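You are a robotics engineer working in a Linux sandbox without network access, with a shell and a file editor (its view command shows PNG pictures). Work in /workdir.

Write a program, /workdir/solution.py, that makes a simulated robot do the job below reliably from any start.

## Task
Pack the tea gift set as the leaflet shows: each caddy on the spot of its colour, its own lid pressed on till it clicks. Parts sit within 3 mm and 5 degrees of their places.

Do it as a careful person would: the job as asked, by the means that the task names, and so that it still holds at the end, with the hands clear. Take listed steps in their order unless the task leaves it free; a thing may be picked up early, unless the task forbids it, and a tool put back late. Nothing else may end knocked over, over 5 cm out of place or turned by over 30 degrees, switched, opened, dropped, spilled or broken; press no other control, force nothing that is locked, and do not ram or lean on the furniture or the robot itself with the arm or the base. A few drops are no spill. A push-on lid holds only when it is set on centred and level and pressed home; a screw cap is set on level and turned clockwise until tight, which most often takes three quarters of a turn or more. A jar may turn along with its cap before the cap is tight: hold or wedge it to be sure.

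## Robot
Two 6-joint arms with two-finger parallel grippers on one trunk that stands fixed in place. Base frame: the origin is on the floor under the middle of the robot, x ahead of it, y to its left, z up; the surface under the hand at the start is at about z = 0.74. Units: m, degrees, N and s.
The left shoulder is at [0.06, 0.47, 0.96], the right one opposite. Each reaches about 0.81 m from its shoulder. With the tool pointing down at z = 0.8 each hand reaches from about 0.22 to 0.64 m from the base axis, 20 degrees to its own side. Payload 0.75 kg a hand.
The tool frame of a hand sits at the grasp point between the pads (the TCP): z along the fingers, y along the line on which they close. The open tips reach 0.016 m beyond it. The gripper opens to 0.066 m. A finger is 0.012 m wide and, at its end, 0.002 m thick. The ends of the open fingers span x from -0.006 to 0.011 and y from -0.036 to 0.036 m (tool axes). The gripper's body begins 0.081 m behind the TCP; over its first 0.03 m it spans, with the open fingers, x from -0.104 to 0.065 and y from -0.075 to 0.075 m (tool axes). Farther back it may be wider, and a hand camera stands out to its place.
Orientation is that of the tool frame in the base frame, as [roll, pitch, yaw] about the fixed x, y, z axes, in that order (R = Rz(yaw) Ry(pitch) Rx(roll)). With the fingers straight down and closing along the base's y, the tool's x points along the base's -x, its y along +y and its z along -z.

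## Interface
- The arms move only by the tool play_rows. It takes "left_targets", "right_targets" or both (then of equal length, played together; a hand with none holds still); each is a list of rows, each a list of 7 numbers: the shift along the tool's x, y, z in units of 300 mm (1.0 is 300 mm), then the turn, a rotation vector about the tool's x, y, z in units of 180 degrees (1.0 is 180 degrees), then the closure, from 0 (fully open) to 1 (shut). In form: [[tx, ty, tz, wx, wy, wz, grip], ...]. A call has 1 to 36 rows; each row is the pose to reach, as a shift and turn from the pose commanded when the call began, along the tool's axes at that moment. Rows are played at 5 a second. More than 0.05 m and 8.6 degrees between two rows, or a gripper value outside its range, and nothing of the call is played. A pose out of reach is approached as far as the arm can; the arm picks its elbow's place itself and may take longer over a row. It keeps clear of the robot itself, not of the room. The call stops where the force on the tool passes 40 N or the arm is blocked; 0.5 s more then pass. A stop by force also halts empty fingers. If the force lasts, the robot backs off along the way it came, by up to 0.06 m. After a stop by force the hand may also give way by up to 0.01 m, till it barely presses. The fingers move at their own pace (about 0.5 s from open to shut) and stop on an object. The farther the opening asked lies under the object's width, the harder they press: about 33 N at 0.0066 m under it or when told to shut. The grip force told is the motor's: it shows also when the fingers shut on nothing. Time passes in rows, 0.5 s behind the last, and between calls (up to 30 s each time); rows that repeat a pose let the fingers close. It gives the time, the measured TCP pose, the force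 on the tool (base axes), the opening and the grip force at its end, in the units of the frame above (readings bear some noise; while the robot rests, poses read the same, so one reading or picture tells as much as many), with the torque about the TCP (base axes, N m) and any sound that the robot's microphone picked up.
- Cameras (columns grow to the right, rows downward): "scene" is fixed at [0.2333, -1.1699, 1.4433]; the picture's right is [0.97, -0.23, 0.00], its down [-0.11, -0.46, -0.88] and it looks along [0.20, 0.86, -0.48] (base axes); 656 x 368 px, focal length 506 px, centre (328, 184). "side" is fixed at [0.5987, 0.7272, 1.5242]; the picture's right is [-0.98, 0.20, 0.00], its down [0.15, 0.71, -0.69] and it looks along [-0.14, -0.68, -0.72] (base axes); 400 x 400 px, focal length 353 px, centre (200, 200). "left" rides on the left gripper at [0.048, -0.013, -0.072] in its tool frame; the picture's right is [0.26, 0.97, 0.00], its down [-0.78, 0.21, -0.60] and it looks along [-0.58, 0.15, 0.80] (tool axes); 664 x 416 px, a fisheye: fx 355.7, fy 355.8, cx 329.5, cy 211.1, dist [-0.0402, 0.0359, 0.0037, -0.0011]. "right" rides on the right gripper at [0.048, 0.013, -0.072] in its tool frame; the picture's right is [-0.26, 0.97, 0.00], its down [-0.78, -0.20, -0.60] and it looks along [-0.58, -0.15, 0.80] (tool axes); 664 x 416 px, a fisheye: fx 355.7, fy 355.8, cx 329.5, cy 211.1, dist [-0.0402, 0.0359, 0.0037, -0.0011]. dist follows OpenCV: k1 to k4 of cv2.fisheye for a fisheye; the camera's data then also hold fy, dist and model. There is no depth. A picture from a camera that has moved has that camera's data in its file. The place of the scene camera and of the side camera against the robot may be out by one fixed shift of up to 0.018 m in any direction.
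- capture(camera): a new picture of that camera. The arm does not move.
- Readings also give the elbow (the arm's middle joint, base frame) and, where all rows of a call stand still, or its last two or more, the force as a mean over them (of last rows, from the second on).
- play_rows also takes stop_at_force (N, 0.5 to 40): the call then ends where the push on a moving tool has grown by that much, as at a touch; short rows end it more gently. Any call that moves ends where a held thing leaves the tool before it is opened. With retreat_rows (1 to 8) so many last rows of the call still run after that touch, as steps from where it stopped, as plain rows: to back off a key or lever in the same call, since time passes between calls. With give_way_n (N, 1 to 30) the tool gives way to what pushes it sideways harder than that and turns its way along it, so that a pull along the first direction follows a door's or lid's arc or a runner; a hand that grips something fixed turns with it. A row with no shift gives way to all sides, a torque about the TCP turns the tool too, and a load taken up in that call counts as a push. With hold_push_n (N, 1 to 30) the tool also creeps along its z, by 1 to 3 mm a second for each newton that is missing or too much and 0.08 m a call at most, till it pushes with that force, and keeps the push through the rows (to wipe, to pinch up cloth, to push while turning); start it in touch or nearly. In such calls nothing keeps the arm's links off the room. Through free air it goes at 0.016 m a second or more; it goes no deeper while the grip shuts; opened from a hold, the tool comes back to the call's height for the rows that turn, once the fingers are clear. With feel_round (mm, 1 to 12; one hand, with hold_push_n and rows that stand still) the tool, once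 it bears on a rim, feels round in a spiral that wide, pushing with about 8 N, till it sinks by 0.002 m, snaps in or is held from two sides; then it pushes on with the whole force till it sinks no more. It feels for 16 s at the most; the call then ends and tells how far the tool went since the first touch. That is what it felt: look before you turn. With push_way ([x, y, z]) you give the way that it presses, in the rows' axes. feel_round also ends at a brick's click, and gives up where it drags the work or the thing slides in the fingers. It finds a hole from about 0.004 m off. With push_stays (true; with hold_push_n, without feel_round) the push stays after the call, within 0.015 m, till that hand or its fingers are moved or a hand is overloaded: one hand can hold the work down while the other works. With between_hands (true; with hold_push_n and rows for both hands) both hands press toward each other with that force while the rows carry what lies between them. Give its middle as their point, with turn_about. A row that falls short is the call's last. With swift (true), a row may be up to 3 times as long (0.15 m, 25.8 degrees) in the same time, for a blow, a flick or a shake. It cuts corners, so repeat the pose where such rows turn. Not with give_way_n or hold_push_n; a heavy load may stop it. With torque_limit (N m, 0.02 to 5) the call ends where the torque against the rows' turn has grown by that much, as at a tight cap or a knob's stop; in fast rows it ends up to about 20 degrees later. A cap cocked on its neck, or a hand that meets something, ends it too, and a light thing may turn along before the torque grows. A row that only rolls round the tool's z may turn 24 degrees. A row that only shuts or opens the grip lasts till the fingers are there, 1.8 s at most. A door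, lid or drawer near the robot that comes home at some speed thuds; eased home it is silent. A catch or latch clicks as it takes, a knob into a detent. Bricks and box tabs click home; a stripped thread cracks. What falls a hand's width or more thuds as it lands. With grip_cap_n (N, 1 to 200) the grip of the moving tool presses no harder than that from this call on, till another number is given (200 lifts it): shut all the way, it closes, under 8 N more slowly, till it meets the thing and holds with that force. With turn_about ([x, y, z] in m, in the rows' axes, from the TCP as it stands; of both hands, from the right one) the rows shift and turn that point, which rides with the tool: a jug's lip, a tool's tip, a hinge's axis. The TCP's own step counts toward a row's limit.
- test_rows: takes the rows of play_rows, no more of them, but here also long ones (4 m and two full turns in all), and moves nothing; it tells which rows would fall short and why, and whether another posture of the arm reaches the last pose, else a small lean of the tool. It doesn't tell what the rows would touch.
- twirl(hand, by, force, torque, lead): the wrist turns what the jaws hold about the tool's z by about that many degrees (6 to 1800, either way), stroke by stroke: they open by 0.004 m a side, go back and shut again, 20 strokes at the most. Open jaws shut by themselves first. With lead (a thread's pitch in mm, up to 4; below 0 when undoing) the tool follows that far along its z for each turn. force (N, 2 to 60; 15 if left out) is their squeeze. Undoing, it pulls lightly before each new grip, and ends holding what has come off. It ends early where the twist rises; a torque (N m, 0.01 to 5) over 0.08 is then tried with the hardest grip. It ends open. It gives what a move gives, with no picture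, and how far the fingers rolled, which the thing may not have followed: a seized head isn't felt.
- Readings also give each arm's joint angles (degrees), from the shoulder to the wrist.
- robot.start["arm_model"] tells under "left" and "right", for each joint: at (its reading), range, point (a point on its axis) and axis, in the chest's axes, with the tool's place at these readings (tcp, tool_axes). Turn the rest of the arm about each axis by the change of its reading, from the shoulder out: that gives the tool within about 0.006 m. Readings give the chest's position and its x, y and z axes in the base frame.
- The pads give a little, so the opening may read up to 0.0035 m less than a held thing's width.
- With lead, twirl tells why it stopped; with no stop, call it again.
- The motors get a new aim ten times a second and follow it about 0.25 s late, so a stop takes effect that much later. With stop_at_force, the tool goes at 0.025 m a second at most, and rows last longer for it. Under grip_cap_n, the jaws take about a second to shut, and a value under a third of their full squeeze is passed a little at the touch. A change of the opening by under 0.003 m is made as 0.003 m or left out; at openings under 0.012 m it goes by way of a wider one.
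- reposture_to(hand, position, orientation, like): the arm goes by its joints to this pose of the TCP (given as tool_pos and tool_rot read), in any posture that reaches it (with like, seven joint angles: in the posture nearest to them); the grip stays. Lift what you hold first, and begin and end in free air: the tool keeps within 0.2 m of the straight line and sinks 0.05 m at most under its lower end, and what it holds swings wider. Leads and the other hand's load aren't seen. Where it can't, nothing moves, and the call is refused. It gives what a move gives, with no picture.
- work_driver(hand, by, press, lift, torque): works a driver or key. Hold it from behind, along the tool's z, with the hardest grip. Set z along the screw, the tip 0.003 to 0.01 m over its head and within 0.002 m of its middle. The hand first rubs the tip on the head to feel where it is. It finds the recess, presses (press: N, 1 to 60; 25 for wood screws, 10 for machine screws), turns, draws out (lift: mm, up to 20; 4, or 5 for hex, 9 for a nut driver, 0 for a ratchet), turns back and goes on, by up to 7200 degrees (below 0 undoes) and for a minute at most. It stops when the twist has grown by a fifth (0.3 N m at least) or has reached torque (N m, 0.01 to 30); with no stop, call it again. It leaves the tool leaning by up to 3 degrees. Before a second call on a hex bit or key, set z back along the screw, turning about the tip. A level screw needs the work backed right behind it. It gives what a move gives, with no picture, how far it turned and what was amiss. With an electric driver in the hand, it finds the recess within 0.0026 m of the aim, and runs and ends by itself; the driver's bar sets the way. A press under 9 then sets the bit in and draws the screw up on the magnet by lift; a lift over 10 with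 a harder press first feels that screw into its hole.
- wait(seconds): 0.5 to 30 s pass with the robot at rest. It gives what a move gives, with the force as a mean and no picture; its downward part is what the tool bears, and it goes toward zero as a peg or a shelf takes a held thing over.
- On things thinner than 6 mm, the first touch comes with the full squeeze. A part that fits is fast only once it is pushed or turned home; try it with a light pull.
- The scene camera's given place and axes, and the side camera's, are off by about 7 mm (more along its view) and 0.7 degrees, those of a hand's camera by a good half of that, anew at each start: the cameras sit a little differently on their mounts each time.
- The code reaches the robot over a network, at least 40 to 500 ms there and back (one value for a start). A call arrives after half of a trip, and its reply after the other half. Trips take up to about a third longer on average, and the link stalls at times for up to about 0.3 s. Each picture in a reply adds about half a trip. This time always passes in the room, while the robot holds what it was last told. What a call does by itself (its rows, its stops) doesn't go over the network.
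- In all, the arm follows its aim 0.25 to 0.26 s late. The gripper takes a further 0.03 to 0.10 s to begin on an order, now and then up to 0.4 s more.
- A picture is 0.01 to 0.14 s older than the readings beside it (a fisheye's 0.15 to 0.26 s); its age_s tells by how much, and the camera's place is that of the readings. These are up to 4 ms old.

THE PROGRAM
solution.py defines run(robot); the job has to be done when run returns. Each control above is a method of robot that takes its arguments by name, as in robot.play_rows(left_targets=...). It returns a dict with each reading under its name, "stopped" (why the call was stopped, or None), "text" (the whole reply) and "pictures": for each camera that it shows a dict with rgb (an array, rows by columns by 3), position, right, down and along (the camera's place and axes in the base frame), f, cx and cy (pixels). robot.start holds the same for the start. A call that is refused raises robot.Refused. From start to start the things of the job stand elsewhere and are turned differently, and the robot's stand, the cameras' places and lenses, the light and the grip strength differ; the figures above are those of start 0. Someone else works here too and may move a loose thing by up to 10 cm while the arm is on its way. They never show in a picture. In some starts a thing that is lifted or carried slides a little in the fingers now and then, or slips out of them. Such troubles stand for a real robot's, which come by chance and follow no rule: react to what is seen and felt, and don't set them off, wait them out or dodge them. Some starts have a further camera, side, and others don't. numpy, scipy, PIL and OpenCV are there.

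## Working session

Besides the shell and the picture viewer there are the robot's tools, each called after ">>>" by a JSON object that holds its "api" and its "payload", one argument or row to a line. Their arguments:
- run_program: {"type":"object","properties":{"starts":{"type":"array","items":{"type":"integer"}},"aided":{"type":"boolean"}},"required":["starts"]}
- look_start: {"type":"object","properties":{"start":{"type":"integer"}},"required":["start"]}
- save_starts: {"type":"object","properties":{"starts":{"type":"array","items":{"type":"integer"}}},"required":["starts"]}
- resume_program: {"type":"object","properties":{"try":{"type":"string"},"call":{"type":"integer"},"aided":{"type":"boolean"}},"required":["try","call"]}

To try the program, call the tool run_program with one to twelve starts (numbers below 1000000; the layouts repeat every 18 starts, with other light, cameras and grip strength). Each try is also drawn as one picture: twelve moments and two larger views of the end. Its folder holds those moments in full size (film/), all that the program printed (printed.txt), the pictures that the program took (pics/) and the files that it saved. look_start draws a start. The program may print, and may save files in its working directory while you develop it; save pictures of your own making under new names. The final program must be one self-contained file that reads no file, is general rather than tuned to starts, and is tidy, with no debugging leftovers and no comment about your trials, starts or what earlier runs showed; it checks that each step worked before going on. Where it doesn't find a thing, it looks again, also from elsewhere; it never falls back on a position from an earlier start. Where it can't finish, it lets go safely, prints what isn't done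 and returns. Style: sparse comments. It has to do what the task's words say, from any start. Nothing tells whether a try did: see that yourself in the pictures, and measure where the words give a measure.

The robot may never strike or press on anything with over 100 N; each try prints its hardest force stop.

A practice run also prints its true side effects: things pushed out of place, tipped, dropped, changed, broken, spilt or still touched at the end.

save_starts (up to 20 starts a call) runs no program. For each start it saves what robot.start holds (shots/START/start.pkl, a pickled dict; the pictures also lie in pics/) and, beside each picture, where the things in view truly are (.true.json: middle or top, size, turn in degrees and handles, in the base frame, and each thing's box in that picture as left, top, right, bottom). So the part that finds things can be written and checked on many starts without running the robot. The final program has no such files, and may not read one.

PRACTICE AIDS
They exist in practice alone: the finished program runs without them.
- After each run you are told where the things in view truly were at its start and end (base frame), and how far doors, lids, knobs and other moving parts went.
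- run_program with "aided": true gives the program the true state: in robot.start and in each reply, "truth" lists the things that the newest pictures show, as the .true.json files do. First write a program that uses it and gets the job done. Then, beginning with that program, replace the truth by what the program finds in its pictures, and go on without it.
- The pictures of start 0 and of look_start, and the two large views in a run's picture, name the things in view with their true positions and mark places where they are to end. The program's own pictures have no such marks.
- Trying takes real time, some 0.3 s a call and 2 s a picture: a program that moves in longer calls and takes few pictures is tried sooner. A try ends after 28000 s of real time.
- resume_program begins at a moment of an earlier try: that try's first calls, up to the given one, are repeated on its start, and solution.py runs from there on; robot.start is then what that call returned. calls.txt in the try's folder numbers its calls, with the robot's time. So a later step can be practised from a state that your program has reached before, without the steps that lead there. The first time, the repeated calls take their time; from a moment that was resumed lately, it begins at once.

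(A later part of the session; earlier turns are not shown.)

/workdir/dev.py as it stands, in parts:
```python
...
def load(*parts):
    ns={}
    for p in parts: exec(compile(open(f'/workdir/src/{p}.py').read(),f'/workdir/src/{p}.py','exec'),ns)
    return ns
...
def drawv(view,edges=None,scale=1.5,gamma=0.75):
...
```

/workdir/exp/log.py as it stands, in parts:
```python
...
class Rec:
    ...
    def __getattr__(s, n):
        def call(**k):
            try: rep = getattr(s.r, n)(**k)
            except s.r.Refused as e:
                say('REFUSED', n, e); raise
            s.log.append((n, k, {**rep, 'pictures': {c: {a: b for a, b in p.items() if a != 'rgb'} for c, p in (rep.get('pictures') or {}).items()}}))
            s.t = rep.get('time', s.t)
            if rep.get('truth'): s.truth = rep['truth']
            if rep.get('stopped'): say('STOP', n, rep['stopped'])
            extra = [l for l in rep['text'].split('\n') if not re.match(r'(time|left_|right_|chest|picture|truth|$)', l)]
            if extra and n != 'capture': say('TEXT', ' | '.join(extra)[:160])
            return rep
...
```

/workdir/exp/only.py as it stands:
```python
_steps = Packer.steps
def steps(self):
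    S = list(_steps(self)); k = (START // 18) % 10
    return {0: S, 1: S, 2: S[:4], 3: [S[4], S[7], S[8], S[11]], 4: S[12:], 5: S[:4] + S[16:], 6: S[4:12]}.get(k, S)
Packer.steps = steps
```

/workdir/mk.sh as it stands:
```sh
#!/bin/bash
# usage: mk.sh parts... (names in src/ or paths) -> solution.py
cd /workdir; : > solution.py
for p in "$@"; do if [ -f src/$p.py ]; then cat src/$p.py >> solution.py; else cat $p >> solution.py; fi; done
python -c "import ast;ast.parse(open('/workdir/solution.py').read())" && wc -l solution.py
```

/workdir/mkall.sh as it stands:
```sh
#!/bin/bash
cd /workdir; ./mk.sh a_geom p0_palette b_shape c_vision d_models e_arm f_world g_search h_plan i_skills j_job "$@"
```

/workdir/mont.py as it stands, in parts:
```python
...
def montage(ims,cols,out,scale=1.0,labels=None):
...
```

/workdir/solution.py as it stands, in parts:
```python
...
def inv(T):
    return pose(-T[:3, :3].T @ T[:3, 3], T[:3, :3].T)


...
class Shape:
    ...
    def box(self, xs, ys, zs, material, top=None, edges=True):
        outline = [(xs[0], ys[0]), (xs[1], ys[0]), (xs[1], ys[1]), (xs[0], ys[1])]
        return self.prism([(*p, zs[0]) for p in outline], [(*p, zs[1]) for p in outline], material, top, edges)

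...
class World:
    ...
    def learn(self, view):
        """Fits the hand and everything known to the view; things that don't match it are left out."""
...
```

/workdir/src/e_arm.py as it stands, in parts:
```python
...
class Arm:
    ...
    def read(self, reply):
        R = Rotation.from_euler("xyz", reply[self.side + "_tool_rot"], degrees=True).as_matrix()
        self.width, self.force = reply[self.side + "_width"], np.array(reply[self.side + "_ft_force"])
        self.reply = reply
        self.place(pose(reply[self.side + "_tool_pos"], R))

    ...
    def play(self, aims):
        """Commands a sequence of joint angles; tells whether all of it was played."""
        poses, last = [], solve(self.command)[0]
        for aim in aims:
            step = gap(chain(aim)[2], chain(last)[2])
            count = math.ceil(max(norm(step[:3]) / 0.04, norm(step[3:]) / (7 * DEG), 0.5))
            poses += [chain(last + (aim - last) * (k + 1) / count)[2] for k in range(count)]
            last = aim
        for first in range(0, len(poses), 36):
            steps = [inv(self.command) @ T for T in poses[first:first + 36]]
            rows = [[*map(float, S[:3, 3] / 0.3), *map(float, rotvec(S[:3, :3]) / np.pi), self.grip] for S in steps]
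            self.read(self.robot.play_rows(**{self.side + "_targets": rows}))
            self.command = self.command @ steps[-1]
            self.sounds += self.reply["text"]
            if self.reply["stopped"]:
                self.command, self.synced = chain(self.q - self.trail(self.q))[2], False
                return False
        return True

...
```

```bash
cd /workdir && for s in 36 54 72; do echo == $s; cut -c1-420 runs/011_start$s/dev.txt; done
```

```text
== 36
[2 5s] TEXT right joints allow a turn about the tool's z of: [170.0, -170.0]
[4 9s] TEXT left joints allow a turn about the tool's z of: [180.0, -160.0]
[6 14s] TEXT left joints allow a turn about the tool's z of: [130.0, -220.0]
[8 19s] TEXT left joints allow a turn about the tool's z of: [210.0, -130.0]
[10 24s] TEXT left joints allow a turn about the tool's z of: [150.0, -200.0]
[12 27s] TEXT left joints allow a turn about the tool's z of: [180.0, -170.0]
[14 30s] TEXT left joints allow a turn about the tool's z of: [170.0, -170.0]
[16 34s] TEXT left joints allow a turn about the tool's z of: [170.0, -170.0]
[18 38s] TEXT left joints allow a turn about the tool's z of: [170.0, -180.0]
[20 42s] TEXT left joints allow a turn about the tool's z of: [170.0, -170.0]
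[22 46s] TEXT left joints allow a turn about the tool's z of: [170.0, -180.0]
[24 48s] TEXT left joints allow a turn about the tool's z of: [170.0, -170.0]
[25 52s] TEXT right joints allow a turn about the tool's z of: [160.0, -180.0]
[27 57s] TEXT right joints allow a turn about the tool's z of: [220.0, -120.0]
[29 62s] TEXT right joints allow a turn about the tool's z of: [130.0, -210.0]
[31 66s] TEXT right joints allow a turn about the tool's z of: [150.0, -190.0]
[33 70s] TEXT right joints allow a turn about the tool's z of: [210.0, -140.0]
[35 74s] TEXT right joints allow a turn about the tool's z of: [170.0, -170.0]
[37 77s] TEXT right joints allow a turn about the tool's z of: [170.0, -170.0]
[39 81s] TEXT right joints allow a turn about the tool's z of: [180.0, -170.0]
[41 84s] TEXT right joints allow a turn about the tool's z of: [170.0, -170.0]
[42 84s] FOUND [('cover', 494, -408, 0), ('long divider', 491, -217, 0), ('short divider', 414, -17, 0), ('short divider', 374, -17, 0), ('short divider', 337, -13, 0), ('green caddy', 519, 431, 0), ('blue caddy', 528, 285, 0), ('orange caddy', 620, 449, 19), ('black caddy', 424, 382, 0), ('green lid', 599, 334, 0), ('blue lid', 326, 345, 0), ('orange lid', 357, 189, 0), ('black lid', 375, 112, 0), ('cup', 433, 211, 
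[42 84s] PICK long divider right lean 28 x -35 cost 0.9 final at [ 491. -217.  765.] q [ 39.  30. 110. -46.  27.  76.]
[43 117s] TEXT right joints allow a turn about the tool's z of: [100.0, -240.0]
[44 117s]  watch 11/11 moved [2.4 0.3 0.  0.  0.  0. ] est-true [ 7.  -0.2 -0.5] tilt 0.0/0
[45 119s] TEXT right joints allow a turn about the tool's z of: [100.0, -250.0]
[46 119s] TROUBLE watch something isn't where it was
[47 124s] TEXT right joints allow a turn about the tool's z of: [140.0, -200.0]
[49 129s] TEXT right joints allow a turn about the tool's z of: [210.0, -130.0]
[51 134s] TEXT right joints allow a turn about the tool's z of: [180.0, -170.0]
[52 134s] FOUND [('long divider', 510, -213, 0)] missing [] 1s
[52 134s] PICK long divider right lean 28 x -35 cost 0.8 final at [ 510. -213.  765.] q [ 37.  32. 106. -41.  27.  69.]
[53 139s] TEXT right joints allow a turn about the tool's z of: [110.0, -240.0]
[54 139s]  watch 11/12 moved [ 2.3 -3.3  0.   0.   0.  -2. ] est-true [23.2 -0.3 -0.2] tilt 0.0/0
[55 141s] TEXT right joints allow a turn about the tool's z of: [100.0, -240.0]
[56 141s] TROUBLE watch something isn't where it was
[57 145s] TEXT right joints allow a turn about the tool's z of: [140.0, -200.0]
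[59 150s] TEXT right joints allow a turn about the tool's z of: [210.0, -130.0]
[61 155s] TEXT right joints allow a turn about the tool's z of: [180.0, -170.0]
[62 155s] FOUND [('long divider', 412, -217, 0)] missing [] 1s
[62 155s] PICK long divider right lean 28 x -35 cost 0.9 final at [ 412. -217.  765.] q [ 47.  23. 123. -57.  27.  97.]
[63 161s] TEXT right joints allow a turn about the tool's z of: [90.0, -260.0]
[64 161s]  watch 16/25 moved [-0.   0.  -0.  -0.  -0.  -0.1] est-true [-76.9  -0.1  -0. ] tilt 0.0/0
[65 164s] TEXT right joints allow a turn about the tool's z of: [80.0, -270.0]
[66 164s]  watch 11/19 moved [-0.  -0.2 -0.  -0.  -0.  -0.3] est-true [-76.9  -0.3  -0.1] tilt 0.1/0
[67 166s] TEXT right joints allow a turn about the tool's z of: [80.0, -270.0]
[67 166s]   settle 1 [-0.2  0.9  0.7  0.2 -0.1  0.5]
[68 167s] TEXT right joints allow a turn about the tool's z of: [80.0, -270.0]
[68 167s]   jaws -5 -> 1.8 32.6 [ 0.5  0.3 -0.1  0.3  0.1 -0.4]
[69 169s] TEXT right joints allow a turn about the tool's z of: [80.0, -260.0]
[70 169s] TROUBLE check_hold the long divider isn't seen in the hand
[70 169s] CRASH Traceback (most recent call last):
  File "solution.py", line 1746, in run
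    try: _run(REC)
         ~~~~^^^^^
  File "solution.py", line 1683, in run
    packer.pack(kind, goal)
    ~~~~~~~~~~~^^^^^^^^^^^^
  File "solution.py", line 1668, in pack
    self.pick(thing, hop)
    ~~~~~~~~~^^^^^^^^^^^^
  File "solution.py", line 1715, in g
    try: r = f(self, *a, **k)
             ~^^^^^^^^^^^^^^^
  File "solution.py", line 1555, in pick
    self.check_hold(arm)
    ~~~~~~~~~~~~~~~^^^^^
  File "solution.py", line 1715, in g
    try: r = f(self, *a, **k)
             ~^^^^^^^^^^^^^^^
  File "solution.py", line 1580, in check_hold
    self.must(thing.matched >= max(10, 0.35 * thing.expected), f"the {thing.kind.name} isn't seen in the hand")
    ~~~~~~~~~^^^^^^^^^^^^^^^^^^^^^^^^^^^^^^^^^^^^^^^^^^^^^^^^^^^^^^^^^^^^^^^^^^^^^^^^^^^^^^^^^^^^^^^^^^^^^^^^^^
  File "solution.py", line 1566, in must
    raise Trouble(otherwise)
<run_path>.Trouble: the long divider isn't seen in the hand

== 54
[2 6s] TEXT right joints allow a turn about the tool's z of: [170.0, -170.0]
[4 10s] TEXT left joints allow a turn about the tool's z of: [180.0, -160.0]
[6 14s] TEXT left joints allow a turn about the tool's z of: [130.0, -220.0]
[8 19s] TEXT left joints allow a turn about the tool's z of: [210.0, -130.0]
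[10 24s] TEXT left joints allow a turn about the tool's z of: [150.0, -200.0]
[12 27s] TEXT left joints allow a turn about the tool's z of: [180.0, -170.0]
[14 30s] TEXT left joints allow a turn about the tool's z of: [170.0, -180.0]
[16 34s] TEXT left joints allow a turn about the tool's z of: [170.0, -170.0]
[18 37s] TEXT left joints allow a turn about the tool's z of: [170.0, -180.0]
[20 42s] TEXT left joints allow a turn about the tool's z of: [170.0, -170.0]
[22 45s] TEXT left joints allow a turn about the tool's z of: [170.0, -180.0]
[24 47s] TEXT left joints allow a turn about the tool's z of: [170.0, -170.0]
[25 52s] TEXT right joints allow a turn about the tool's z of: [160.0, -180.0]
[27 57s] TEXT right joints allow a turn about the tool's z of: [220.0, -120.0]
[29 62s] TEXT right joints allow a turn about the tool's z of: [130.0, -210.0]
[31 65s] TEXT right joints allow a turn about the tool's z of: [150.0, -190.0]
[33 70s] TEXT right joints allow a turn about the tool's z of: [210.0, -140.0]
[35 73s] TEXT right joints allow a turn about the tool's z of: [170.0, -170.0]
[37 77s] TEXT right joints allow a turn about the tool's z of: [170.0, -170.0]
[39 80s] TEXT right joints allow a turn about the tool's z of: [180.0, -170.0]
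[41 84s] TEXT right joints allow a turn about the tool's z of: [170.0, -170.0]
[42 84s] FOUND [('cover', 493, -407, 0), ('long divider', 490, -217, 0), ('short divider', 413, -17, 0), ('short divider', 373, -17, 0), ('short divider', 334, -18, 0), ('green caddy', 518, 432, 1), ('blue caddy', 526, 285, 0), ('orange caddy', 619, 450, 19), ('black caddy', 423, 382, 0), ('green lid', 598, 334, 0), ('blue lid', 326, 346, 0), ('orange lid', 356, 188, 0), ('black lid', 375, 113, 0), ('cup', 432, 211, 
[42 84s] PICK green caddy left lean 20 x -0 cost 0.2 final at [518. 432. 778.] q [ -6.  25. 111.   5.  23.  -9.]
[43 116s] TEXT right joints allow a turn about the tool's z of: [170.0, -170.0]
[44 120s] TEXT left joints allow a turn about the tool's z of: [180.0, -160.0]
[45 120s]  watch 97/100 moved [ 0.4 -1.1  0.7 -0.1 -0.6  0. ] est-true [-0.9  0.8  0.4] tilt 0.8/0
[46 122s] TEXT left joints allow a turn about the tool's z of: [180.0, -160.0]
[47 122s]  watch 93/106 moved [-0.2 -0.1  0.  -0.1 -0.1 -0. ] est-true [-0.9  0.3  0.5] tilt 0.7/0
[48 124s] TEXT left joints allow a turn about the tool's z of: [180.0, -160.0]
[49 125s] TEXT left joints allow a turn about the tool's z of: [180.0, -160.0]
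[49 125s]   settle 2 [ 0.1 -0.8 -1.4 -0.3 -0.1 -0.2]
[50 127s] TEXT left joints allow a turn about the tool's z of: [180.0, -160.0]
[50 127s]   jaws 40 -> 46.8 23.4 [-0.2  0.9  0.3 -0.   0.  -0. ]
[51 128s] TEXT left joints allow a turn about the tool's z of: [180.0, -170.0]
[52 128s]  hold 89/117 moved [-0.3 -0.  -0.3  0.   0.  -0. ] w 46.8 est-true [-1.   0.2  0.3] tilt 0.4/0
[53 135s] TEXT left joints allow a turn about the tool's z of: [160.0, -180.0]
[54 135s]  hold 78/111 moved [ 0.1 -0.2  0.   0.3  0.1 -0.1] w 46.8 est-true [-0.4 -0.   0.3] tilt 0.6/1
[55 137s] TEXT left joints allow a turn about the tool's z of: [160.0, -180.0]
[56 138s] TEXT left joints allow a turn about the tool's z of: [160.0, -180.0]
[56 138s]   settle 2 [ 0.3  0.  -1.1 -0.   0.1  0.1]
[57 138s]  hold 77/111 moved [ 0.5  0.2 -0.  -0.2  0.5  0. ] w 46.8 est-true [-0.2  0.1  0.4] tilt 0.6/0
[58 140s] TEXT left joints allow a turn about the tool's z of: [160.0, -180.0]
[58 140s]   press 1 [ 1.3 -0.3  0.6  0.  -0.4  0. ] F [4.09, -2.74, 8.25] q [-36.  56.  50.  -5.  52.  12.]
[59 143s] TEXT left joints allow a turn about the tool's z of: [160.0, -180.0]
[59 143s]   jaws 65 -> 64.8 0.0 [-0.  -0.1  0.3 -0.1 -0.1 -0. ]
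[60 145s] TEXT left joints allow a turn about the tool's z of: [160.0, -180.0]
[61 145s]  released 73/98 off [1.1 0.4 0.1 0.5 0.2 0. ] est-true [ 0.2  0.2 -0.3] tilt 0.5/0
[61 145s] PICK black caddy left lean 28 x -2 cost 2.0 relay [ 338. -139.  749.] at [423. 382. 778.] q [ -28.   26.  113.   33.   52. -125.]
[62 152s] TEXT left joints allow a turn about the tool's z of: [290.0, -50.0]
[63 152s]  watch 90/92 moved [-0.5 -0.7  0.   0.   0.   0. ] est-true [-1.   0.7 -0.3] tilt 0.0/0
[64 154s] TEXT left joints allow a turn about the tool's z of: [290.0, -50.0]
[65 154s]  watch 104/107 moved [-0.1 -0.   0.1  0.  -0.  -0. ] est-true [-1.2  0.6 -0.2] tilt 0.0/0
[66 156s] TEXT left joints allow a turn about the tool's z of: [300.0, -50.0]
[66 156s]   settle 1 [ 0.9 -0.5  1.1 -0.2 -0.4 -0.1]
[67 158s] TEXT left joints allow a turn about the tool's z of: [300.0, -50.0]
[67 158s]   jaws 40 -> 46.5 23.7 [-0.2  0.2 -0.2  0.   0.1  0. ]
[68 159s] TEXT left joints allow a turn about the tool's z of: [290.0, -50.0]
[69 159s]  hold 86/112 moved [-0.4  0.2 -0.5 -0.3 -0.2  0.1] w 46.5 est-true [-1.6  0.2  0.3] tilt 0.6/0
[70 168s] TEXT left joints allow a turn about the tool's z of: [180.0, -170.0]
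[71 169s] TEXT left joints allow a turn about the tool's z of: [180.0, -170.0]
[72 169s]  hold 85/112 moved [ 0.2  0.1 -0.4 -0.1  0.2  0. ] w 46.5 est-true [-1.7  0.3  1. ] tilt 0.3/1
[73 172s] TEXT left joints allow a turn about the tool's z of: [180.0, -170.0]
[73 172s]   settle 1 [ 0.6  1.4 -1.2  0.4 -0.1  0.2]
[74 173s] TEXT left joints allow a turn about the tool's z of: [180.0, -170.0]
[74 173s]   press 1 [0.5 0.4 1.1 0.1 0.  0. ] F [-0.3, 1.09, 6.19] q [-66.  58.  49.   2.  44.  -6.]
[75 175s] TEXT left joints allow a turn about the tool's z of: [180.0, -170.0]
[75 175s]   jaws 64 -> 64.5 0.1 [-0.2  0.4 -1.2 -0.1 -0.  -0. ]
[76 177s] TEXT left joints allow a turn about the tool's z of: [180.0, -160.0]
[77 177s]  released 95/104 off [ 0.3  1.7  0.8  0.  -0.1  0. ] est-true [-1.5  0.7  0.5] tilt 0.1/0
[77 177s] PICK black caddy right lean 20 x -0 cost 0.2 final at [ 338. -137.  778.] q [ 50.  22. 116.  -5.  25.   8.]
[78 185s] TEXT left joints allow a turn about the tool's z of: [170.0, -170.0]
[79 189s] TEXT right joints allow a turn about the tool's z of: [170.0, -180.0]
[80 189s]  watch 88/90 moved [ 0.3 -0.2 -0.2  0.  -0.1  0. ] est-true [-1.3  0.4  0.2] tilt 0.2/0
[81 192s] TEXT right joints allow a turn about the tool's z of: [170.0, -180.0]
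[82 192s]  watch 101/108 moved [-0.3  0.   0.1  0.  -0.1  0. ] est-true [-1.6  0.5  0.3] tilt 0.2/0
[83 194s] TEXT right joints allow a turn about the tool's z of: [170.0, -180.0]
[83 194s]   settle 1 [-0.3  0.1 -0.7 -0.1  0.3  0.1]
[84 196s] TEXT right joints allow a turn about the tool's z of: [170.0, -180.0]
[84 196s]   jaws 40 -> 46.8 23.5 [ 1.1  0.4  0.4  0.  -0.1  0.1]
[85 198s] TEXT right joints allow a turn about the tool's z of: [170.0, -180.0]
[86 198s]  hold 88/111 moved [-1.3 -0.5  0.   0.7  0.1 -0.3] w 46.8 est-true [-1.6  0.4 -0.1] tilt 1.2/1
[87 205s] TEXT right joints allow a turn about the tool's z of: [190.0, -150.0]
[88 205s]  hold 80/110 moved [-0.   0.  -0.   0.  -0.1  0. ] w 46.8 est-true [-0.6  0.   1.3] tilt 0.3/0
[89 207s] TEXT right joints allow a turn about the tool's z of: [190.0, -150.0]
[89 207s]   settle 1 [ 0.3 -0.5  0.5  0.  -0.4 -0. ]
[90 207s]  hold 68/107 moved [-0.2 -0.4  0.3  0.4 -0.1 -0.2] w 46.8 est-true [-0.7  0.   0.7] tilt 0.9/0
[91 210s] TEXT right joints allow a turn about the tool's z of: [190.0, -150.0]
[91 210s]   press 1 [-0.5  0.7  1.4 -0.2 -0.2  0.2] F [-5.27, -2.95, 4.64] q [ 32.  54.  53.   7.  57. -18.]
[92 211s] TEXT right joints allow a turn about the tool's z of: [190.0, -150.0]
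[92 211s]   jaws 65 -> 64.8 0.0 [-0.7 -1.5 -4.  -0.4  0.1  0.1]
[93 213s] TEXT right joints allow a turn about the tool's z of: [190.0, -150.0]
[94 213s]  released 75/101 off [-0.9  0.4  0.5 -0.3 -0.8  0. ] est-true [-0.3 -0.4  0.1] tilt 0.9/0
[94 213s] PICK green lid left lean 20 x -0 cost 0.2 final at [597. 333. 756.] q [-10.  44.  82. -20.  38.  50.]
[95 219s] TEXT right joints allow a turn about the tool's z of: [170.0, -170.0]
[96 223s] TEXT left joints allow a turn about the tool's z of: [120.0, -220.0]
[97 223s] TROUBLE watch something isn't where it was
[98 227s] TEXT left joints allow a turn about the tool's z of: [130.0, -210.0]
[100 232s] TEXT left joints allow a turn about the tool's z of: [210.0, -140.0]
[102 236s] TEXT left joints allow a turn about the tool's z of: [170.0, -180.0]
[103 236s] FOUND [('cup', 640, 241, 0)] missing [] 1s
[103 236s] PICK green lid left lean 20 x -0 cost 0.2 final at [598. 333. 756.] q [-18.  44.  83.  16.  37. -43.]
[104 240s] TEXT left joints allow a turn about the tool's z of: [210.0, -130.0]
[105 240s]  watch 58/59 moved [-0.  -0.4  0.   0.  -0.   0. ] est-true [-0.3 -0.3 -0. ] tilt 0.0/0
[106 242s] TEXT left joints allow a turn about the tool's z of: [220.0, -130.0]
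[107 242s]  watch 60/61 moved [-0.3 -0.2 -0.  -0.   0.  -0. ] est-true [-0.6 -0.4 -0. ] tilt 0.0/0
[108 243s] TEXT left joints allow a turn about the tool's z of: [220.0, -130.0]
[108 243s]   settle 1 [ 0.8  0.6  0.1 -0.2 -0.4 -0.2]
[109 245s] TEXT left joints allow a turn about the tool's z of: [220.0, -130.0]
[109 245s]   jaws 40 -> 47.4 23.8 [ 1.9  0.   0.6  0.3 -0.   0.2]
[110 247s] TEXT left joints allow a turn about the tool's z of: [210.0, -130.0]
[111 247s]  hold 52/61 moved [-2.3 -0.1 -0.5  0.6 -0.2 -0.2] w 47.4 est-true [-1.3 -0.3  0.5] tilt 0.6/0
[112 251s] TEXT left joints allow a turn about the tool's z of: [180.0, -160.0]
[113 251s]  hold 54/62 moved [ 0.2 -0.1 -0.3  0.4  0.7 -0.1] w 47.4 est-true [-1.2  0.6 -0.5] tilt 0.4/0
[114 253s] TEXT left joints allow a turn about the tool's z of: [180.0, -160.0]
[115 254s] TEXT left joints allow a turn about the tool's z of: [180.0, -160.0]
[115 254s]   settle 2 [-0.2 -0.2 -0.2 -0.  -0.1  0. ]
[116 254s]  hold 46/56 moved [-0.2  0.   0.3  0.1 -0.8 -0. ] w 47.4 est-true [-0.6  0.4 -0.4] tilt 0.9/1
[117 258s] TEXT left joints allow a turn about the tool's z of: [180.0, -160.0] | heard: snap
[117 258s]   press 15 [-1.7  0.8 -6.1  0.1  0.8  0.6] F [5.42, -4.0, 16.88] q [-38.  57.  46.   3.  58.  -9.]
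[118 259s] TEXT left joints allow a turn about the tool's z of: [180.0, -160.0]
[118 259s]   rest [-0.8  0.5  0.8  0.3  0.3  0.1]
[119 260s] TEXT left joints allow a turn about the tool's z of: [180.0, -160.0]
[119 260s]   jaws 65 -> 65.4 0.0 [ 2.  -0.5 10.9  2.3 -0.7 -2.2]
[120 262s] TEXT left joints allow a turn about the tool's z of: [180.0, -160.0]
[121 262s]  released 34/42 off [-2.2  1.3 -0.3 -0.   0.1  0. ] est-true [-0.3  0.5 -0. ] tilt 0.4/0
[121 262s] PICK black lid right lean 28 x -2 cost 0.3 final at [375. 113. 756.] q [61. 60. 51. -1. 44. -0.]
[122 269s] TEXT left joints allow a turn about the tool's z of: [190.0, -150.0]
[123 276s] TEXT right joints allow a turn about the tool's z of: [170.0, -170.0]
[124 276s] TROUBLE watch something isn't where it was
[125 284s] TEXT right joints allow a turn about the tool's z of: [170.0, -170.0]
[125 284s] REFUSED play_rows row 1 steps farther than a row can; nothing moved
[125 284s] CRASH Traceback (most recent call last):
  File "solution.py", line 1746, in run
    try: _run(REC)
         ~~~~^^^^^
  File "solution.py", line 1683, in run
    packer.pack(kind, goal)
    ~~~~~~~~~~~^^^^^^^^^^^^
  File "solution.py", line 1665, in pack
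    self.search()
    ~~~~~~~~~~~^^
  File "solution.py", line 1484, in search
    if self.visit(arm, last, 0.26, turn, lean)]
       ~~~~~~~~~~^^^^^^^^^^^^^^^^^^^^^^^^^^^^^
  File "solution.py", line 1400, in visit
    self.travel(arm, T)
    ~~~~~~~~~~~^^^^^^^^
  File "solution.py", line 1380, in travel
    self.go(arm, T)
    ~~~~~~~^^^^^^^^
  File "solution.py", line 1715, in g
    try: r = f(self, *a, **k)
             ~^^^^^^^^^^^^^^^
  File "solution.py", line 1388, in go
    if not arm.follow(path, hold=3):
           ~~~~~~~~~~^^^^^^^^^^^^^^
  File "solution.py", line 778, in follow
    done = self.play(aims + aims[-1:] * hold)
  File "solution.py", line 751, in play
    self.read(self.robot.play_rows(**{self.side + "_targets": rows}))
              ~~~~~~~~~~~~~~~~~~~~^^^^^^^^^^^^^^^^^^^^^^^^^^^^^^^^^^
  File "solution.py", line 1694, in call
    try: rep = getattr(s.r, n)(**k)
               ~~~~~~~~~~~~~~~^^^^^
           ~~~~~~~~~~~~^^
Refused: row 1 steps farther than a row can; nothing moved

== 72
[2 6s] TEXT right joints allow a turn about the tool's z of: [170.0, -170.0]
[4 10s] TEXT left joints allow a turn about the tool's z of: [180.0, -160.0]
[6 15s] TEXT left joints allow a turn about the tool's z of: [130.0, -220.0]
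[8 20s] TEXT left joints allow a turn about the tool's z of: [210.0, -130.0]
[10 25s] TEXT left joints allow a turn about the tool's z of: [150.0, -200.0]
[12 28s] TEXT left joints allow a turn about the tool's z of: [180.0, -170.0]
[14 32s] TEXT left joints allow a turn about the tool's z of: [170.0, -170.0]
[16 37s] TEXT left joints allow a turn about the tool's z of: [170.0, -180.0]
[18 40s] TEXT left joints allow a turn about the tool's z of: [170.0, -180.0]
[20 45s] TEXT left joints allow a turn about the tool's z of: [170.0, -170.0]
[22 49s] TEXT left joints allow a turn about the tool's z of: [170.0, -180.0]
[24 52s] TEXT left joints allow a turn about the tool's z of: [170.0, -170.0]
[25 56s] TEXT right joints allow a turn about the tool's z of: [160.0, -180.0]
[27 62s] TEXT right joints allow a turn about the tool's z of: [220.0, -120.0]
[29 67s] TEXT right joints allow a turn about the tool's z of: [130.0, -210.0]
[31 71s] TEXT right joints allow a turn about the tool's z of: [150.0, -190.0]
[33 76s] TEXT right joints allow a turn about the tool's z of: [210.0, -140.0]
[35 79s] TEXT right joints allow a turn about the tool's z of: [170.0, -170.0]
[37 84s] TEXT right joints allow a turn about the tool's z of: [170.0, -170.0]
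[39 87s] TEXT right joints allow a turn about the tool's z of: [180.0, -170.0]
[41 91s] TEXT right joints allow a turn about the tool's z of: [170.0, -170.0]
[42 91s] FOUND [('cover', 493, -408, 0), ('long divider', 490, -217, 0), ('short divider', 413, -18, 0), ('short divider', 373, -18, 0), ('short divider', 334, -18, 0), ('green caddy', 518, 431, 1), ('blue caddy', 527, 285, 0), ('orange caddy', 619, 449, 18), ('black caddy', 423, 382, 0), ('green lid', 598, 334, 0), ('blue lid', 326, 345, 0), ('orange lid', 357, 189, 0), ('black lid', 374, 113, 0), ('cup', 432, 211, 
[42 91s] PICK cup left lean 47 x -6 cost 1.1 final at [527. 199. 772.] q [ -46.   59.   56.   43.   83. -117.]
[43 124s] TEXT right joints allow a turn about the tool's z of: [170.0, -170.0]
[44 129s] TEXT left joints allow a turn about the tool's z of: [290.0, -60.0]
[45 129s]  watch 137/149 moved [-0.3  0.2 -0.  -0.   0.  -0. ] est-true [-0.5 -0.5 -0.5] tilt 0.0/0
[46 132s] TEXT left joints allow a turn about the tool's z of: [290.0, -60.0]
[47 132s]  watch 129/150 moved [ 0.9  1.2 -0.  -0.   0.  -0. ] est-true [-0.4 -0.3 -0.5] tilt 0.0/0
[48 135s] TEXT left joints allow a turn about the tool's z of: [290.0, -50.0]
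[49 136s] TEXT left joints allow a turn about the tool's z of: [290.0, -50.0]
[50 137s] TEXT left joints allow a turn about the tool's z of: [290.0, -50.0]
[50 137s]   settle 3 [-0.5  0.5 -1.5 -0.1  0.3 -0.1]
[51 139s] TEXT left joints allow a turn about the tool's z of: [290.0, -50.0]
[51 139s]   jaws 41 -> 48.6 32.5 [ 0.   0.1  0.1  0.1 -0.1 -0. ]
[52 141s] TEXT left joints allow a turn about the tool's z of: [290.0, -60.0]
[53 141s]  hold 90/143 moved [-0.7 -1.   0.5  0.8  0.4 -0.8] w 48.6 est-true [-0.5 -1.   0.1] tilt 1.0/1
[54 149s] TEXT left joints allow a turn about the tool's z of: [190.0, -160.0]
[55 149s]  hold 97/140 moved [ 0.  -0.1  0.3  0.1  0.1 -0.1] w 48.6 est-true [-0.8  0.5 -0.4] tilt 0.6/0
[56 151s] TEXT left joints allow a turn about the tool's z of: [190.0, -150.0]
[57 152s] TEXT left joints allow a turn about the tool's z of: [190.0, -150.0]
[58 154s] TEXT left joints allow a turn about the tool's z of: [190.0, -150.0]
[59 155s] TEXT left joints allow a turn about the tool's z of: [190.0, -150.0]
[59 155s]   settle 4 [ 0.1  0.5 -0.7  0.3  0.   0.2]
[60 155s]  hold 66/112 moved [-0.7  0.1  0.8  0.  -0.6 -0. ] w 48.6 est-true [-0.1 -0.4 -0.2] tilt 0.3/0
[61 157s] TEXT left joints allow a turn about the tool's z of: [190.0, -150.0]
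[61 157s]   press 1 [-0.4  0.7  0.9 -0.   0.2 -0. ] F [-5.93, 8.51, 4.23] q [-55.  65.  41.  16.  28. -19.]
[62 160s] TEXT left joints allow a turn about the tool's z of: [190.0, -150.0]
[62 160s]   jaws 66 -> 65.6 0.0 [ 0.1  0.5 -0.2  0.2  0.1  0.1]
[63 162s] TEXT left joints allow a turn about the tool's z of: [200.0, -150.0]
[64 162s]  released 105/124 off [-0.8  0.8 -0.1 -0.4 -0.3  0. ] est-true [ 0.1 -1.1 -0.7] tilt 0.5/0
[64 162s] PICK cup left lean 28 x -2 cost 0.6 final at [433. 212. 772.] q [-43.  25. 114.  44.  26. -80.]
[65 167s] TEXT left joints allow a turn about the tool's z of: [250.0, -100.0]
[66 167s]  watch 151/162 moved [-0.3  0.1 -0.   0.  -0.   0. ] est-true [-0.5 -0.1 -0.6] tilt 0.1/0
[67 170s] TEXT left joints allow a turn about the tool's z of: [250.0, -100.0]
[68 170s]  watch 145/167 moved [-0.1  0.1 -0.   0.  -0.   0. ] est-true [-0.6  0.1 -0.6] tilt 0.1/0
[69 172s] TEXT left joints allow a turn about the tool's z of: [250.0, -90.0]
[69 172s]   settle 1 [-0.4 -0.6  0.2 -0.3  0.  -0.5]
[70 174s] TEXT left joints allow a turn about the tool's z of: [250.0, -90.0]
[70 174s]   jaws 41 -> 48.9 27.3 [ 1.  -0.3  0.1 -0.  -0.1  0.4]
[71 176s] TEXT left joints allow a turn about the tool's z of: [250.0, -100.0]
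[72 176s]  hold 129/171 moved [-1.2  0.5  0.2 -0.7 -0.   0.4] w 48.9 est-true [-0.7 -0.3  0.3] tilt 0.5/1
[73 183s] TEXT left joints allow a turn about the tool's z of: [180.0, -170.0]
[74 183s]  hold 145/166 moved [-0.   0.   0.2 -0.1  0.   0. ] w 48.9 est-true [-1.1  0.3  0.5] tilt 0.1/0
[75 186s] TEXT left joints allow a turn about the tool's z of: [180.0, -170.0]
[76 188s] TEXT left joints allow a turn about the tool's z of: [180.0, -170.0]
[77 189s] TEXT left joints allow a turn about the tool's z of: [180.0, -170.0]
[78 190s] TEXT left joints allow a turn about the tool's z of: [180.0, -170.0]
[78 190s]   settle 4 [ 0.6 -0.6 -0.1 -0.3 -0.1  0.1]
[79 190s]  hold 116/169 moved [-0.6 -0.2  0.5  0.3 -0.5 -0.1] w 48.9 est-true [ 0.3 -0.  -0.4] tilt 0.8/0
[80 193s] TEXT left joints allow a turn about the tool's z of: [180.0, -170.0]
[80 193s]   press 1 [-0.1 -0.1  0.5  0.2  0.3  0. ] F [-5.06, 6.39, 4.12] q [-50.  64.  36.   1.  52.  -4.]
[81 195s] TEXT left joints allow a turn about the tool's z of: [180.0, -170.0]
[81 195s]   jaws 66 -> 65.9 0.1 [-0.4  1.  -3.3  0.1 -0.1  0. ]
[82 197s] TEXT left joints allow a turn about the tool's z of: [180.0, -170.0]
[83 197s]  released 123/155 off [-1.   0.4 -0.2 -0.6 -0.1 -0. ] est-true [-0.1 -0.4 -0.8] tilt 0.6/0
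[83 197s] PICK cup left lean 20 x -0 cost 0.2 final at [637. 236. 773.] q [-23.  52.  60.   2.  48.  -8.]
[84 202s] TEXT left joints allow a turn about the tool's z of: [180.0, -160.0]
[85 202s]  watch 138/148 moved [ 4.2  6.4 -0.1 -0.  -0.  -0. ] est-true [-0.2 -0.2 -0.6] tilt 0.0/0
[86 204s] TEXT left joints allow a turn about the tool's z of: [180.0, -160.0]
[87 204s]  watch 137/155 moved [ 0.   0.2  0.  -0.  -0.1  0. ] est-true [-0.2 -0.  -0.5] tilt 0.1/0
[88 206s] TEXT left joints allow a turn about the tool's z of: [180.0, -160.0]
[89 208s] TEXT left joints allow a turn about the tool's z of: [180.0, -160.0]
[89 208s]   settle 2 [-0.1 -0.5 -0.4  0.1 -0.1 -0.1]
[90 209s] TEXT left joints allow a turn about the tool's z of: [180.0, -160.0]
[90 209s]   jaws 41 -> 48.6 32.3 [ 0.5  0.8  0.3 -0.2  0.1  0. ]
[91 211s] TEXT left joints allow a turn about the tool's z of: [180.0, -160.0]
[92 211s]  hold 123/157 moved [-0.7 -0.1 -0.2 -0.1 -0.2  0. ] w 48.6 est-true [-0.3  0.2 -0.2] tilt 0.4/0
[93 216s] TEXT left joints allow a turn about the tool's z of: [190.0, -150.0]
[94 216s]  hold 112/155 moved [-0.3 -0.2  0.3  0.1 -0.3 -0.1] w 48.6 est-true [-0.7  0.8 -1.1] tilt 0.4/0
[95 219s] TEXT left joints allow a turn about the tool's z of: [190.0, -150.0]
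[96 221s] TEXT left joints allow a turn about the tool's z of: [190.0, -150.0]
[97 222s] TEXT left joints allow a turn about the tool's z of: [190.0, -150.0]
[98 223s] TEXT left joints allow a turn about the tool's z of: [190.0, -150.0]
[98 223s]   settle 4 [ 0.7  0.1  1.5  0.2 -0.3 -0.1]
[99 223s]  hold 110/154 moved [ 0.1 -0.1 -0.1  0.1  0.2 -0.1] w 48.6 est-true [-0.9  0.4  0.3] tilt 0.2/0
[100 226s] TEXT left joints allow a turn about the tool's z of: [190.0, -150.0]
[101 227s] TEXT left joints allow a turn about the tool's z of: [190.0, -150.0]
[101 227s] REFUSED play_rows row 1 steps farther than a row can; nothing moved
[101 227s] CRASH     ~~~~~~~~~~~^^^^^^^^^^^^
  File "solution.py", line 1669, in pack
    self.place(hop.arm, goal if hop.final else Frame(hop.target), hop.final)
    ~~~~~~~~~~^^^^^^^^^^^^^^^^^^^^^^^^^^^^^^^^^^^^^^^^^^^^^^^^^^^^^^^^^^^^^^
  File "solution.py", line 1715, in g
    try: r = f(self, *a, **k)
             ~^^^^^^^^^^^^^^^
  File "solution.py", line 1609, in place
    self.must(arm.settle(self.over(arm, target, entry)), "the descent was stopped")
              ~~~~~~~~~~^^^^^^^^^^^^^^^^^^^^^^^^^^^^^^^
  File "solution.py", line 1715, in g
    try: r = f(self, *a, **k)
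             ~^^^^^^^^^^^^^^^
  File "solution.py", line 799, in settle
    if not self.move(T, 0.012):
           ~~~~~~~~~^^^^^^^^^^
  File "solution.py", line 794, in move
    return path is not None and self.follow(path, **options)
                                ~~~~~~~~~~~^^^^^^^^^^^^^^^^^
  File "solution.py", line 778, in follow
    done = self.play(aims + aims[-1:] * hold)
  File "solution.py", line 751, in play
    self.read(self.robot.play_rows(**{self.side + "_targets": rows}))
              ~~~~~~~~~~~~~~~~~~~~^^^^^^^^^^^^^^^^^^^^^^^^^^^^^^^^^^
  File "solution.py", line 1694, in call
    try: rep = getattr(s.r, n)(**k)
               ~~~~~~~~~~~~~~~^^^^^
           ~~~~~~~~~~~~^^
Refused: row 1 steps farther than a row can; nothing moved
```

```bash
cd /workdir && cat dev.py mont.py; ls runs/011_start36 runs/011_start36/pics | head -60; head -c 1500 runs/011_start36/calls.txt
```

```text
import pickle,numpy as np,cv2,glob,time,sys,os,json
np.set_printoptions(precision=4,suppress=True,linewidth=200)
def load(*parts):
    ns={}
    for p in parts: exec(compile(open(f'/workdir/src/{p}.py').read(),f'/workdir/src/{p}.py','exec'),ns)
    return ns
BASE=('a_geom','p0_palette','b_shape','c_vision','d_models','e_arm','f_world','g_search')
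OFF={s:(0,0) for s in range(18)}; OFF.update({1:(0,-.05),3:(.05,0),16:(.05,0),6:(0,-.1),11:(0,-.1),7:(.05,-.1),17:(.05,.05)})
class Fake:
    def __init__(s,start): s.start=start
def drawv(view,edges=None,scale=1.5,gamma=0.75):
    im=cv2.resize((255*(view.raw[:,:,::-1]/255.)**gamma).astype(np.uint8),None,fx=scale,fy=scale,interpolation=cv2.INTER_CUBIC)
    for e in (edges if edges is not None else view.edges):
        if e.view is not view or not len(e.points): continue
        T=e.body.world; px=view.project(e.points@T[:3,:3].T+T[:3,3]); ok=np.zeros(len(px),int)
        ok[e.found]=1+(np.abs(e.residuals()[0])<1.5)
        for p,o in zip(px,ok): cv2.circle(im,tuple(np.round(((p+.5)*scale-.5)*16).astype(int)),int(12*scale),[(0,0,255),(0,255,255),(0,255,0)][o],-1,cv2.LINE_AA,4)
    return im
import cv2,numpy as np,sys
def montage(ims,cols,out,scale=1.0,labels=None):
    ims=[cv2.resize(i,None,fx=scale,fy=scale,interpolation=cv2.INTER_CUBIC if scale>1 else cv2.INTER_AREA) for i in ims]
    h=max(i.shape[0] for i in ims); w=max(i.shape[1] for i in ims)
    rows=(len(ims)+cols-1)//cols
    M=np.zeros((h*rows,w*cols,3),np.uint8)
    for k,i in enumerate(ims):
        i=i.copy()
        if labels: cv2.putText(i,str(labels[k]),(4,18),0,0.6,(0,255,255),2)
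        M[k//cols*h:k//cols*h+i.shape[0],k%cols*w:k%cols*w+i.shape[1]]=i
    cv2.imwrite(out,M)
if __name__=='__main__':
    import os
    out,cols,scale=sys.argv[1],int(sys.argv[2]),float(sys.argv[3]); fs=sys.argv[4:]
    montage([cv2.imread(f) for f in fs],cols,out,scale,[os.path.basename(f)[:-4] for f in fs])
runs/011_start36:
calls.pkl
calls.txt
dev.txt
film
film.png
pics
printed.txt
solution.py

runs/011_start36/pics:
000_left.json
000_left.png
000_right.json
000_right.png
000_scene.json
000_scene.png
000_side.json
000_side.png
006_left.json
006_left.png
009_left.json
009_left.png
011_left.json
011_left.png
014_left.json
014_left.png
016_left.json
016_left.png
019_left.json
019_left.png
021_left.json
021_left.png
024_left.json
024_left.png
026_left.json
026_left.png
029_left.json
029_left.png
033_right.json
033_right.png
035_right.json
035_right.png
038_right.json
038_right.png
040_right.json
040_right.png
043_right.json
043_right.png
045_right.json
045_right.png
048_right.json
048_right.png
050_right.json
050_right.png
053_right.json
053_right.png
056_right.json
056_right.png
058_right.json
1 0.9 s reposture_to
2 5.3 s play_rows
3 6.1 s reposture_to
4 9.3 s play_rows
5 9.4 s capture
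6 14.4 s play_rows
7 14.5 s capture
8 19.2 s play_rows
9 19.3 s capture
10 23.5 s play_rows
11 23.6 s capture
12 26.7 s play_rows
13 26.8 s capture
14 29.8 s play_rows
15 29.9 s capture
16 34.2 s play_rows
17 34.3 s capture
18 37.7 s play_rows
19 37.8 s capture
20 42.0 s play_rows
21 42.1 s capture
22 45.6 s play_rows
23 45.7 s capture
24 48.1 s play_rows
25 52.5 s play_rows
26 52.6 s capture
27 57.2 s play_rows
28 57.3 s capture
29 62.3 s play_rows
30 62.4 s capture
31 66.0 s play_rows
32 66.2 s capture
33 70.4 s play_rows
34 70.5 s capture
35 73.5 s play_rows
36 73.6 s capture
37 77.4 s play_rows
38 77.5 s capture
39 80.9 s play_rows
40 81.0 s capture
41 84.3 s play_rows
42 84.4 s capture
43 117.3 s play_rows
44 117.4 s capture
45 119.3 s play_rows
46 119.4 s capture
47 124.0 s play_rows
48 124.1 s capture
49 128.9 s play_rows
50 129.0 s capture
51 133.7 s play_rows
52 133.8 s capture
53 139.2 s play_rows
54 139.2 s capture
55 141.1 s play_rows
56 141.2 s capture
57 145.4 s play_rows
58 145.5 s capture
59 149.9 s play_rows
60 150.0 s capture
61 154.8 s play_rows
62 154.9 s capture
63 161.2 s play_rows
64 161.3 s capture
65 163.6 s play_rows
66 163.7 s capture
67 165.8 s play_rows
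68 167.2 s play_rows
69 168.8 s play_rows
70 168.9 s capture
```

View /workdir/runs/011_start54/film.png

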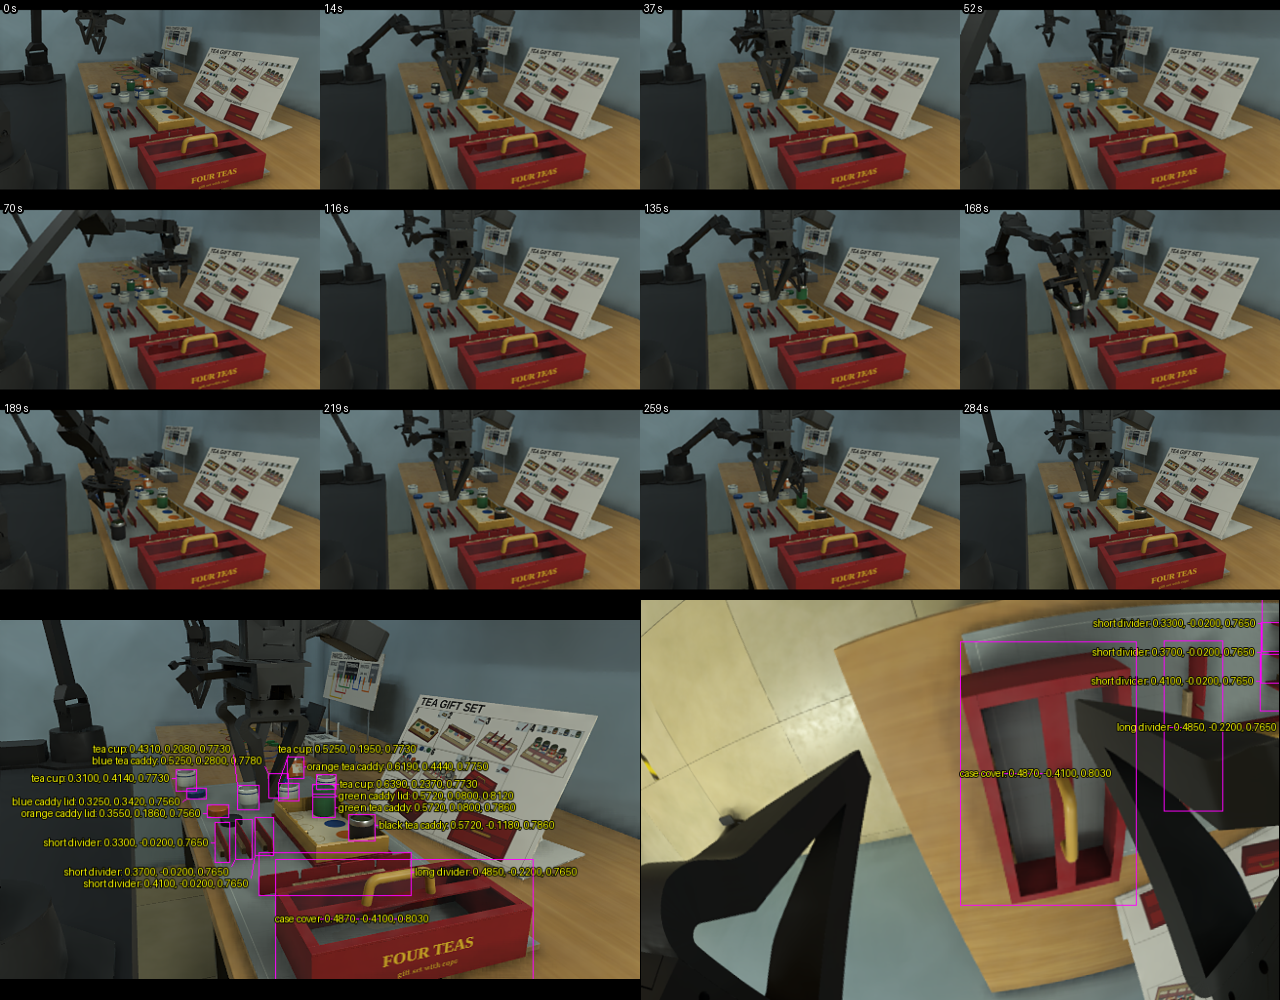

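```bash
cd /workdir && python - <<'E'
import re
s=open('src/e_arm.py').read()
s=s.replace("""            steps = [inv(self.command) @ T for T in poses[first:first + 36]]
""","""            batch = poses[first:first + 36]
            steps = [inv(self.command) @ T for T in batch]
""").replace("self.command = self.command @ steps[-1]","self.command = batch[-1]")
open('src/e_arm.py','w').write(s)
s=open('exp/log.py').read()
s=s.replace("(time|left_|right_|chest|picture|truth|$)","(time|left[_ ]|right[_ ]|chest|picture|truth|$)")
open('exp/log.py','w').write(s)
E
cat > replay.py <<'E'
"""Replays a run's calls offline. own=True uses the run's own solution.py, else the current src."""
import pickle,glob,os,sys,re,numpy as np,cv2
from dev import drawv
from mont import montage
class End(BaseException): pass
class Replay:
    class Refused(Exception): pass
    def __init__(s,run,upto=10**9):
        s.start,s.log=pickle.load(open(run+'/calls.pkl','rb')); s.i=0; s.upto=upto
        s.files={}; fs=sorted(f for f in glob.glob(run+'/pics/*.png') if not os.path.basename(f).startswith('000')); fs.sort(key=lambda f:int(os.path.basename(f).split('_')[0])); k=0
        for i,(n,kw,rep) in enumerate(s.log):
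            for c in rep['pictures']: s.files[i,c]=fs[k]; k+=1
    def reply(s,i):
        n,kw,rep=s.log[i]
        return {**rep,'pictures':{c:{**p,'rgb':cv2.imread(s.files[i,c])[:,:,::-1].copy()} for c,p in rep['pictures'].items()}}
    def __getattr__(s,name):
        def call(**k):
            if s.i>=min(len(s.log),s.upto): raise End
            if s.log[s.i][0]!=name: print('DIVERGED at',s.i+1,name,s.log[s.i][0]); raise End
            s.i+=1; return s.reply(s.i-1)
        return call
def namespace(run,own=True,extra=('exp/log.py','exp/only.py')):
    ns={'NOFILE':1}
    if own: src=open(run+'/solution.py').read()
    else: src=''.join(open(f'/workdir/src/{p}.py').read() for p in open('/workdir/mkall.sh').read().split('mk.sh')[1].split('"')[0].split())+''.join(open('/workdir/'+e).read() for e in extra)
    cwd=os.getcwd(); os.chdir(run); open('/tmp/replayed.py','w').write(src)
    exec(compile(src,'/tmp/replayed.py','exec'),ns); os.chdir(cwd)
    return ns
def play(run,upto=10**9,own=True,draw=(),quiet=True,ns=None,hook=None,scale=1.5):
    ns=ns or namespace(run,own); R=Replay(run,upto); shots={}; box={}
    if quiet: ns['say']=lambda *a:None
    W=ns['World']; learn=W.learn; init=W.__init__
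    def init2(self,*a): box['w']=self; init(self,*a)
    def learn2(self,view,*a,**k):
        r=learn(self,view,*a,**k); box['view']=view
        if R.i in draw: shots[R.i]=drawv(view,getattr(view,'edges',[]),scale)
        if hook: hook(R.i,self,view)
        return r
    W.learn=learn2; W.__init__=init2
    try: ns['run'](R)
    except End: pass
    W.learn=learn; W.__init__=init
    return ns,box.get('w'),box.get('view'),shots
if __name__=='__main__':
    run=sys.argv[1]; draw=[int(a) for a in sys.argv[2].split(',')]; own='cur' not in sys.argv
    ns,w,v,shots=play(run,max(draw),own,draw,quiet='say' not in sys.argv,scale=1.5 if len(draw)<=4 else 1)
    montage(list(shots.values()),2 if len(shots)<=4 else 3,'v/r.png',1.0,list(shots))
E
export OMP_NUM_THREADS=1; time python replay.py runs/011_start36 44,46,66,70
```

```text
something isn't where it was
something isn't where it was
the long divider isn't seen in the hand
CRASH
real	0m36.149s
user	0m34.539s
sys	0m1.558s
```

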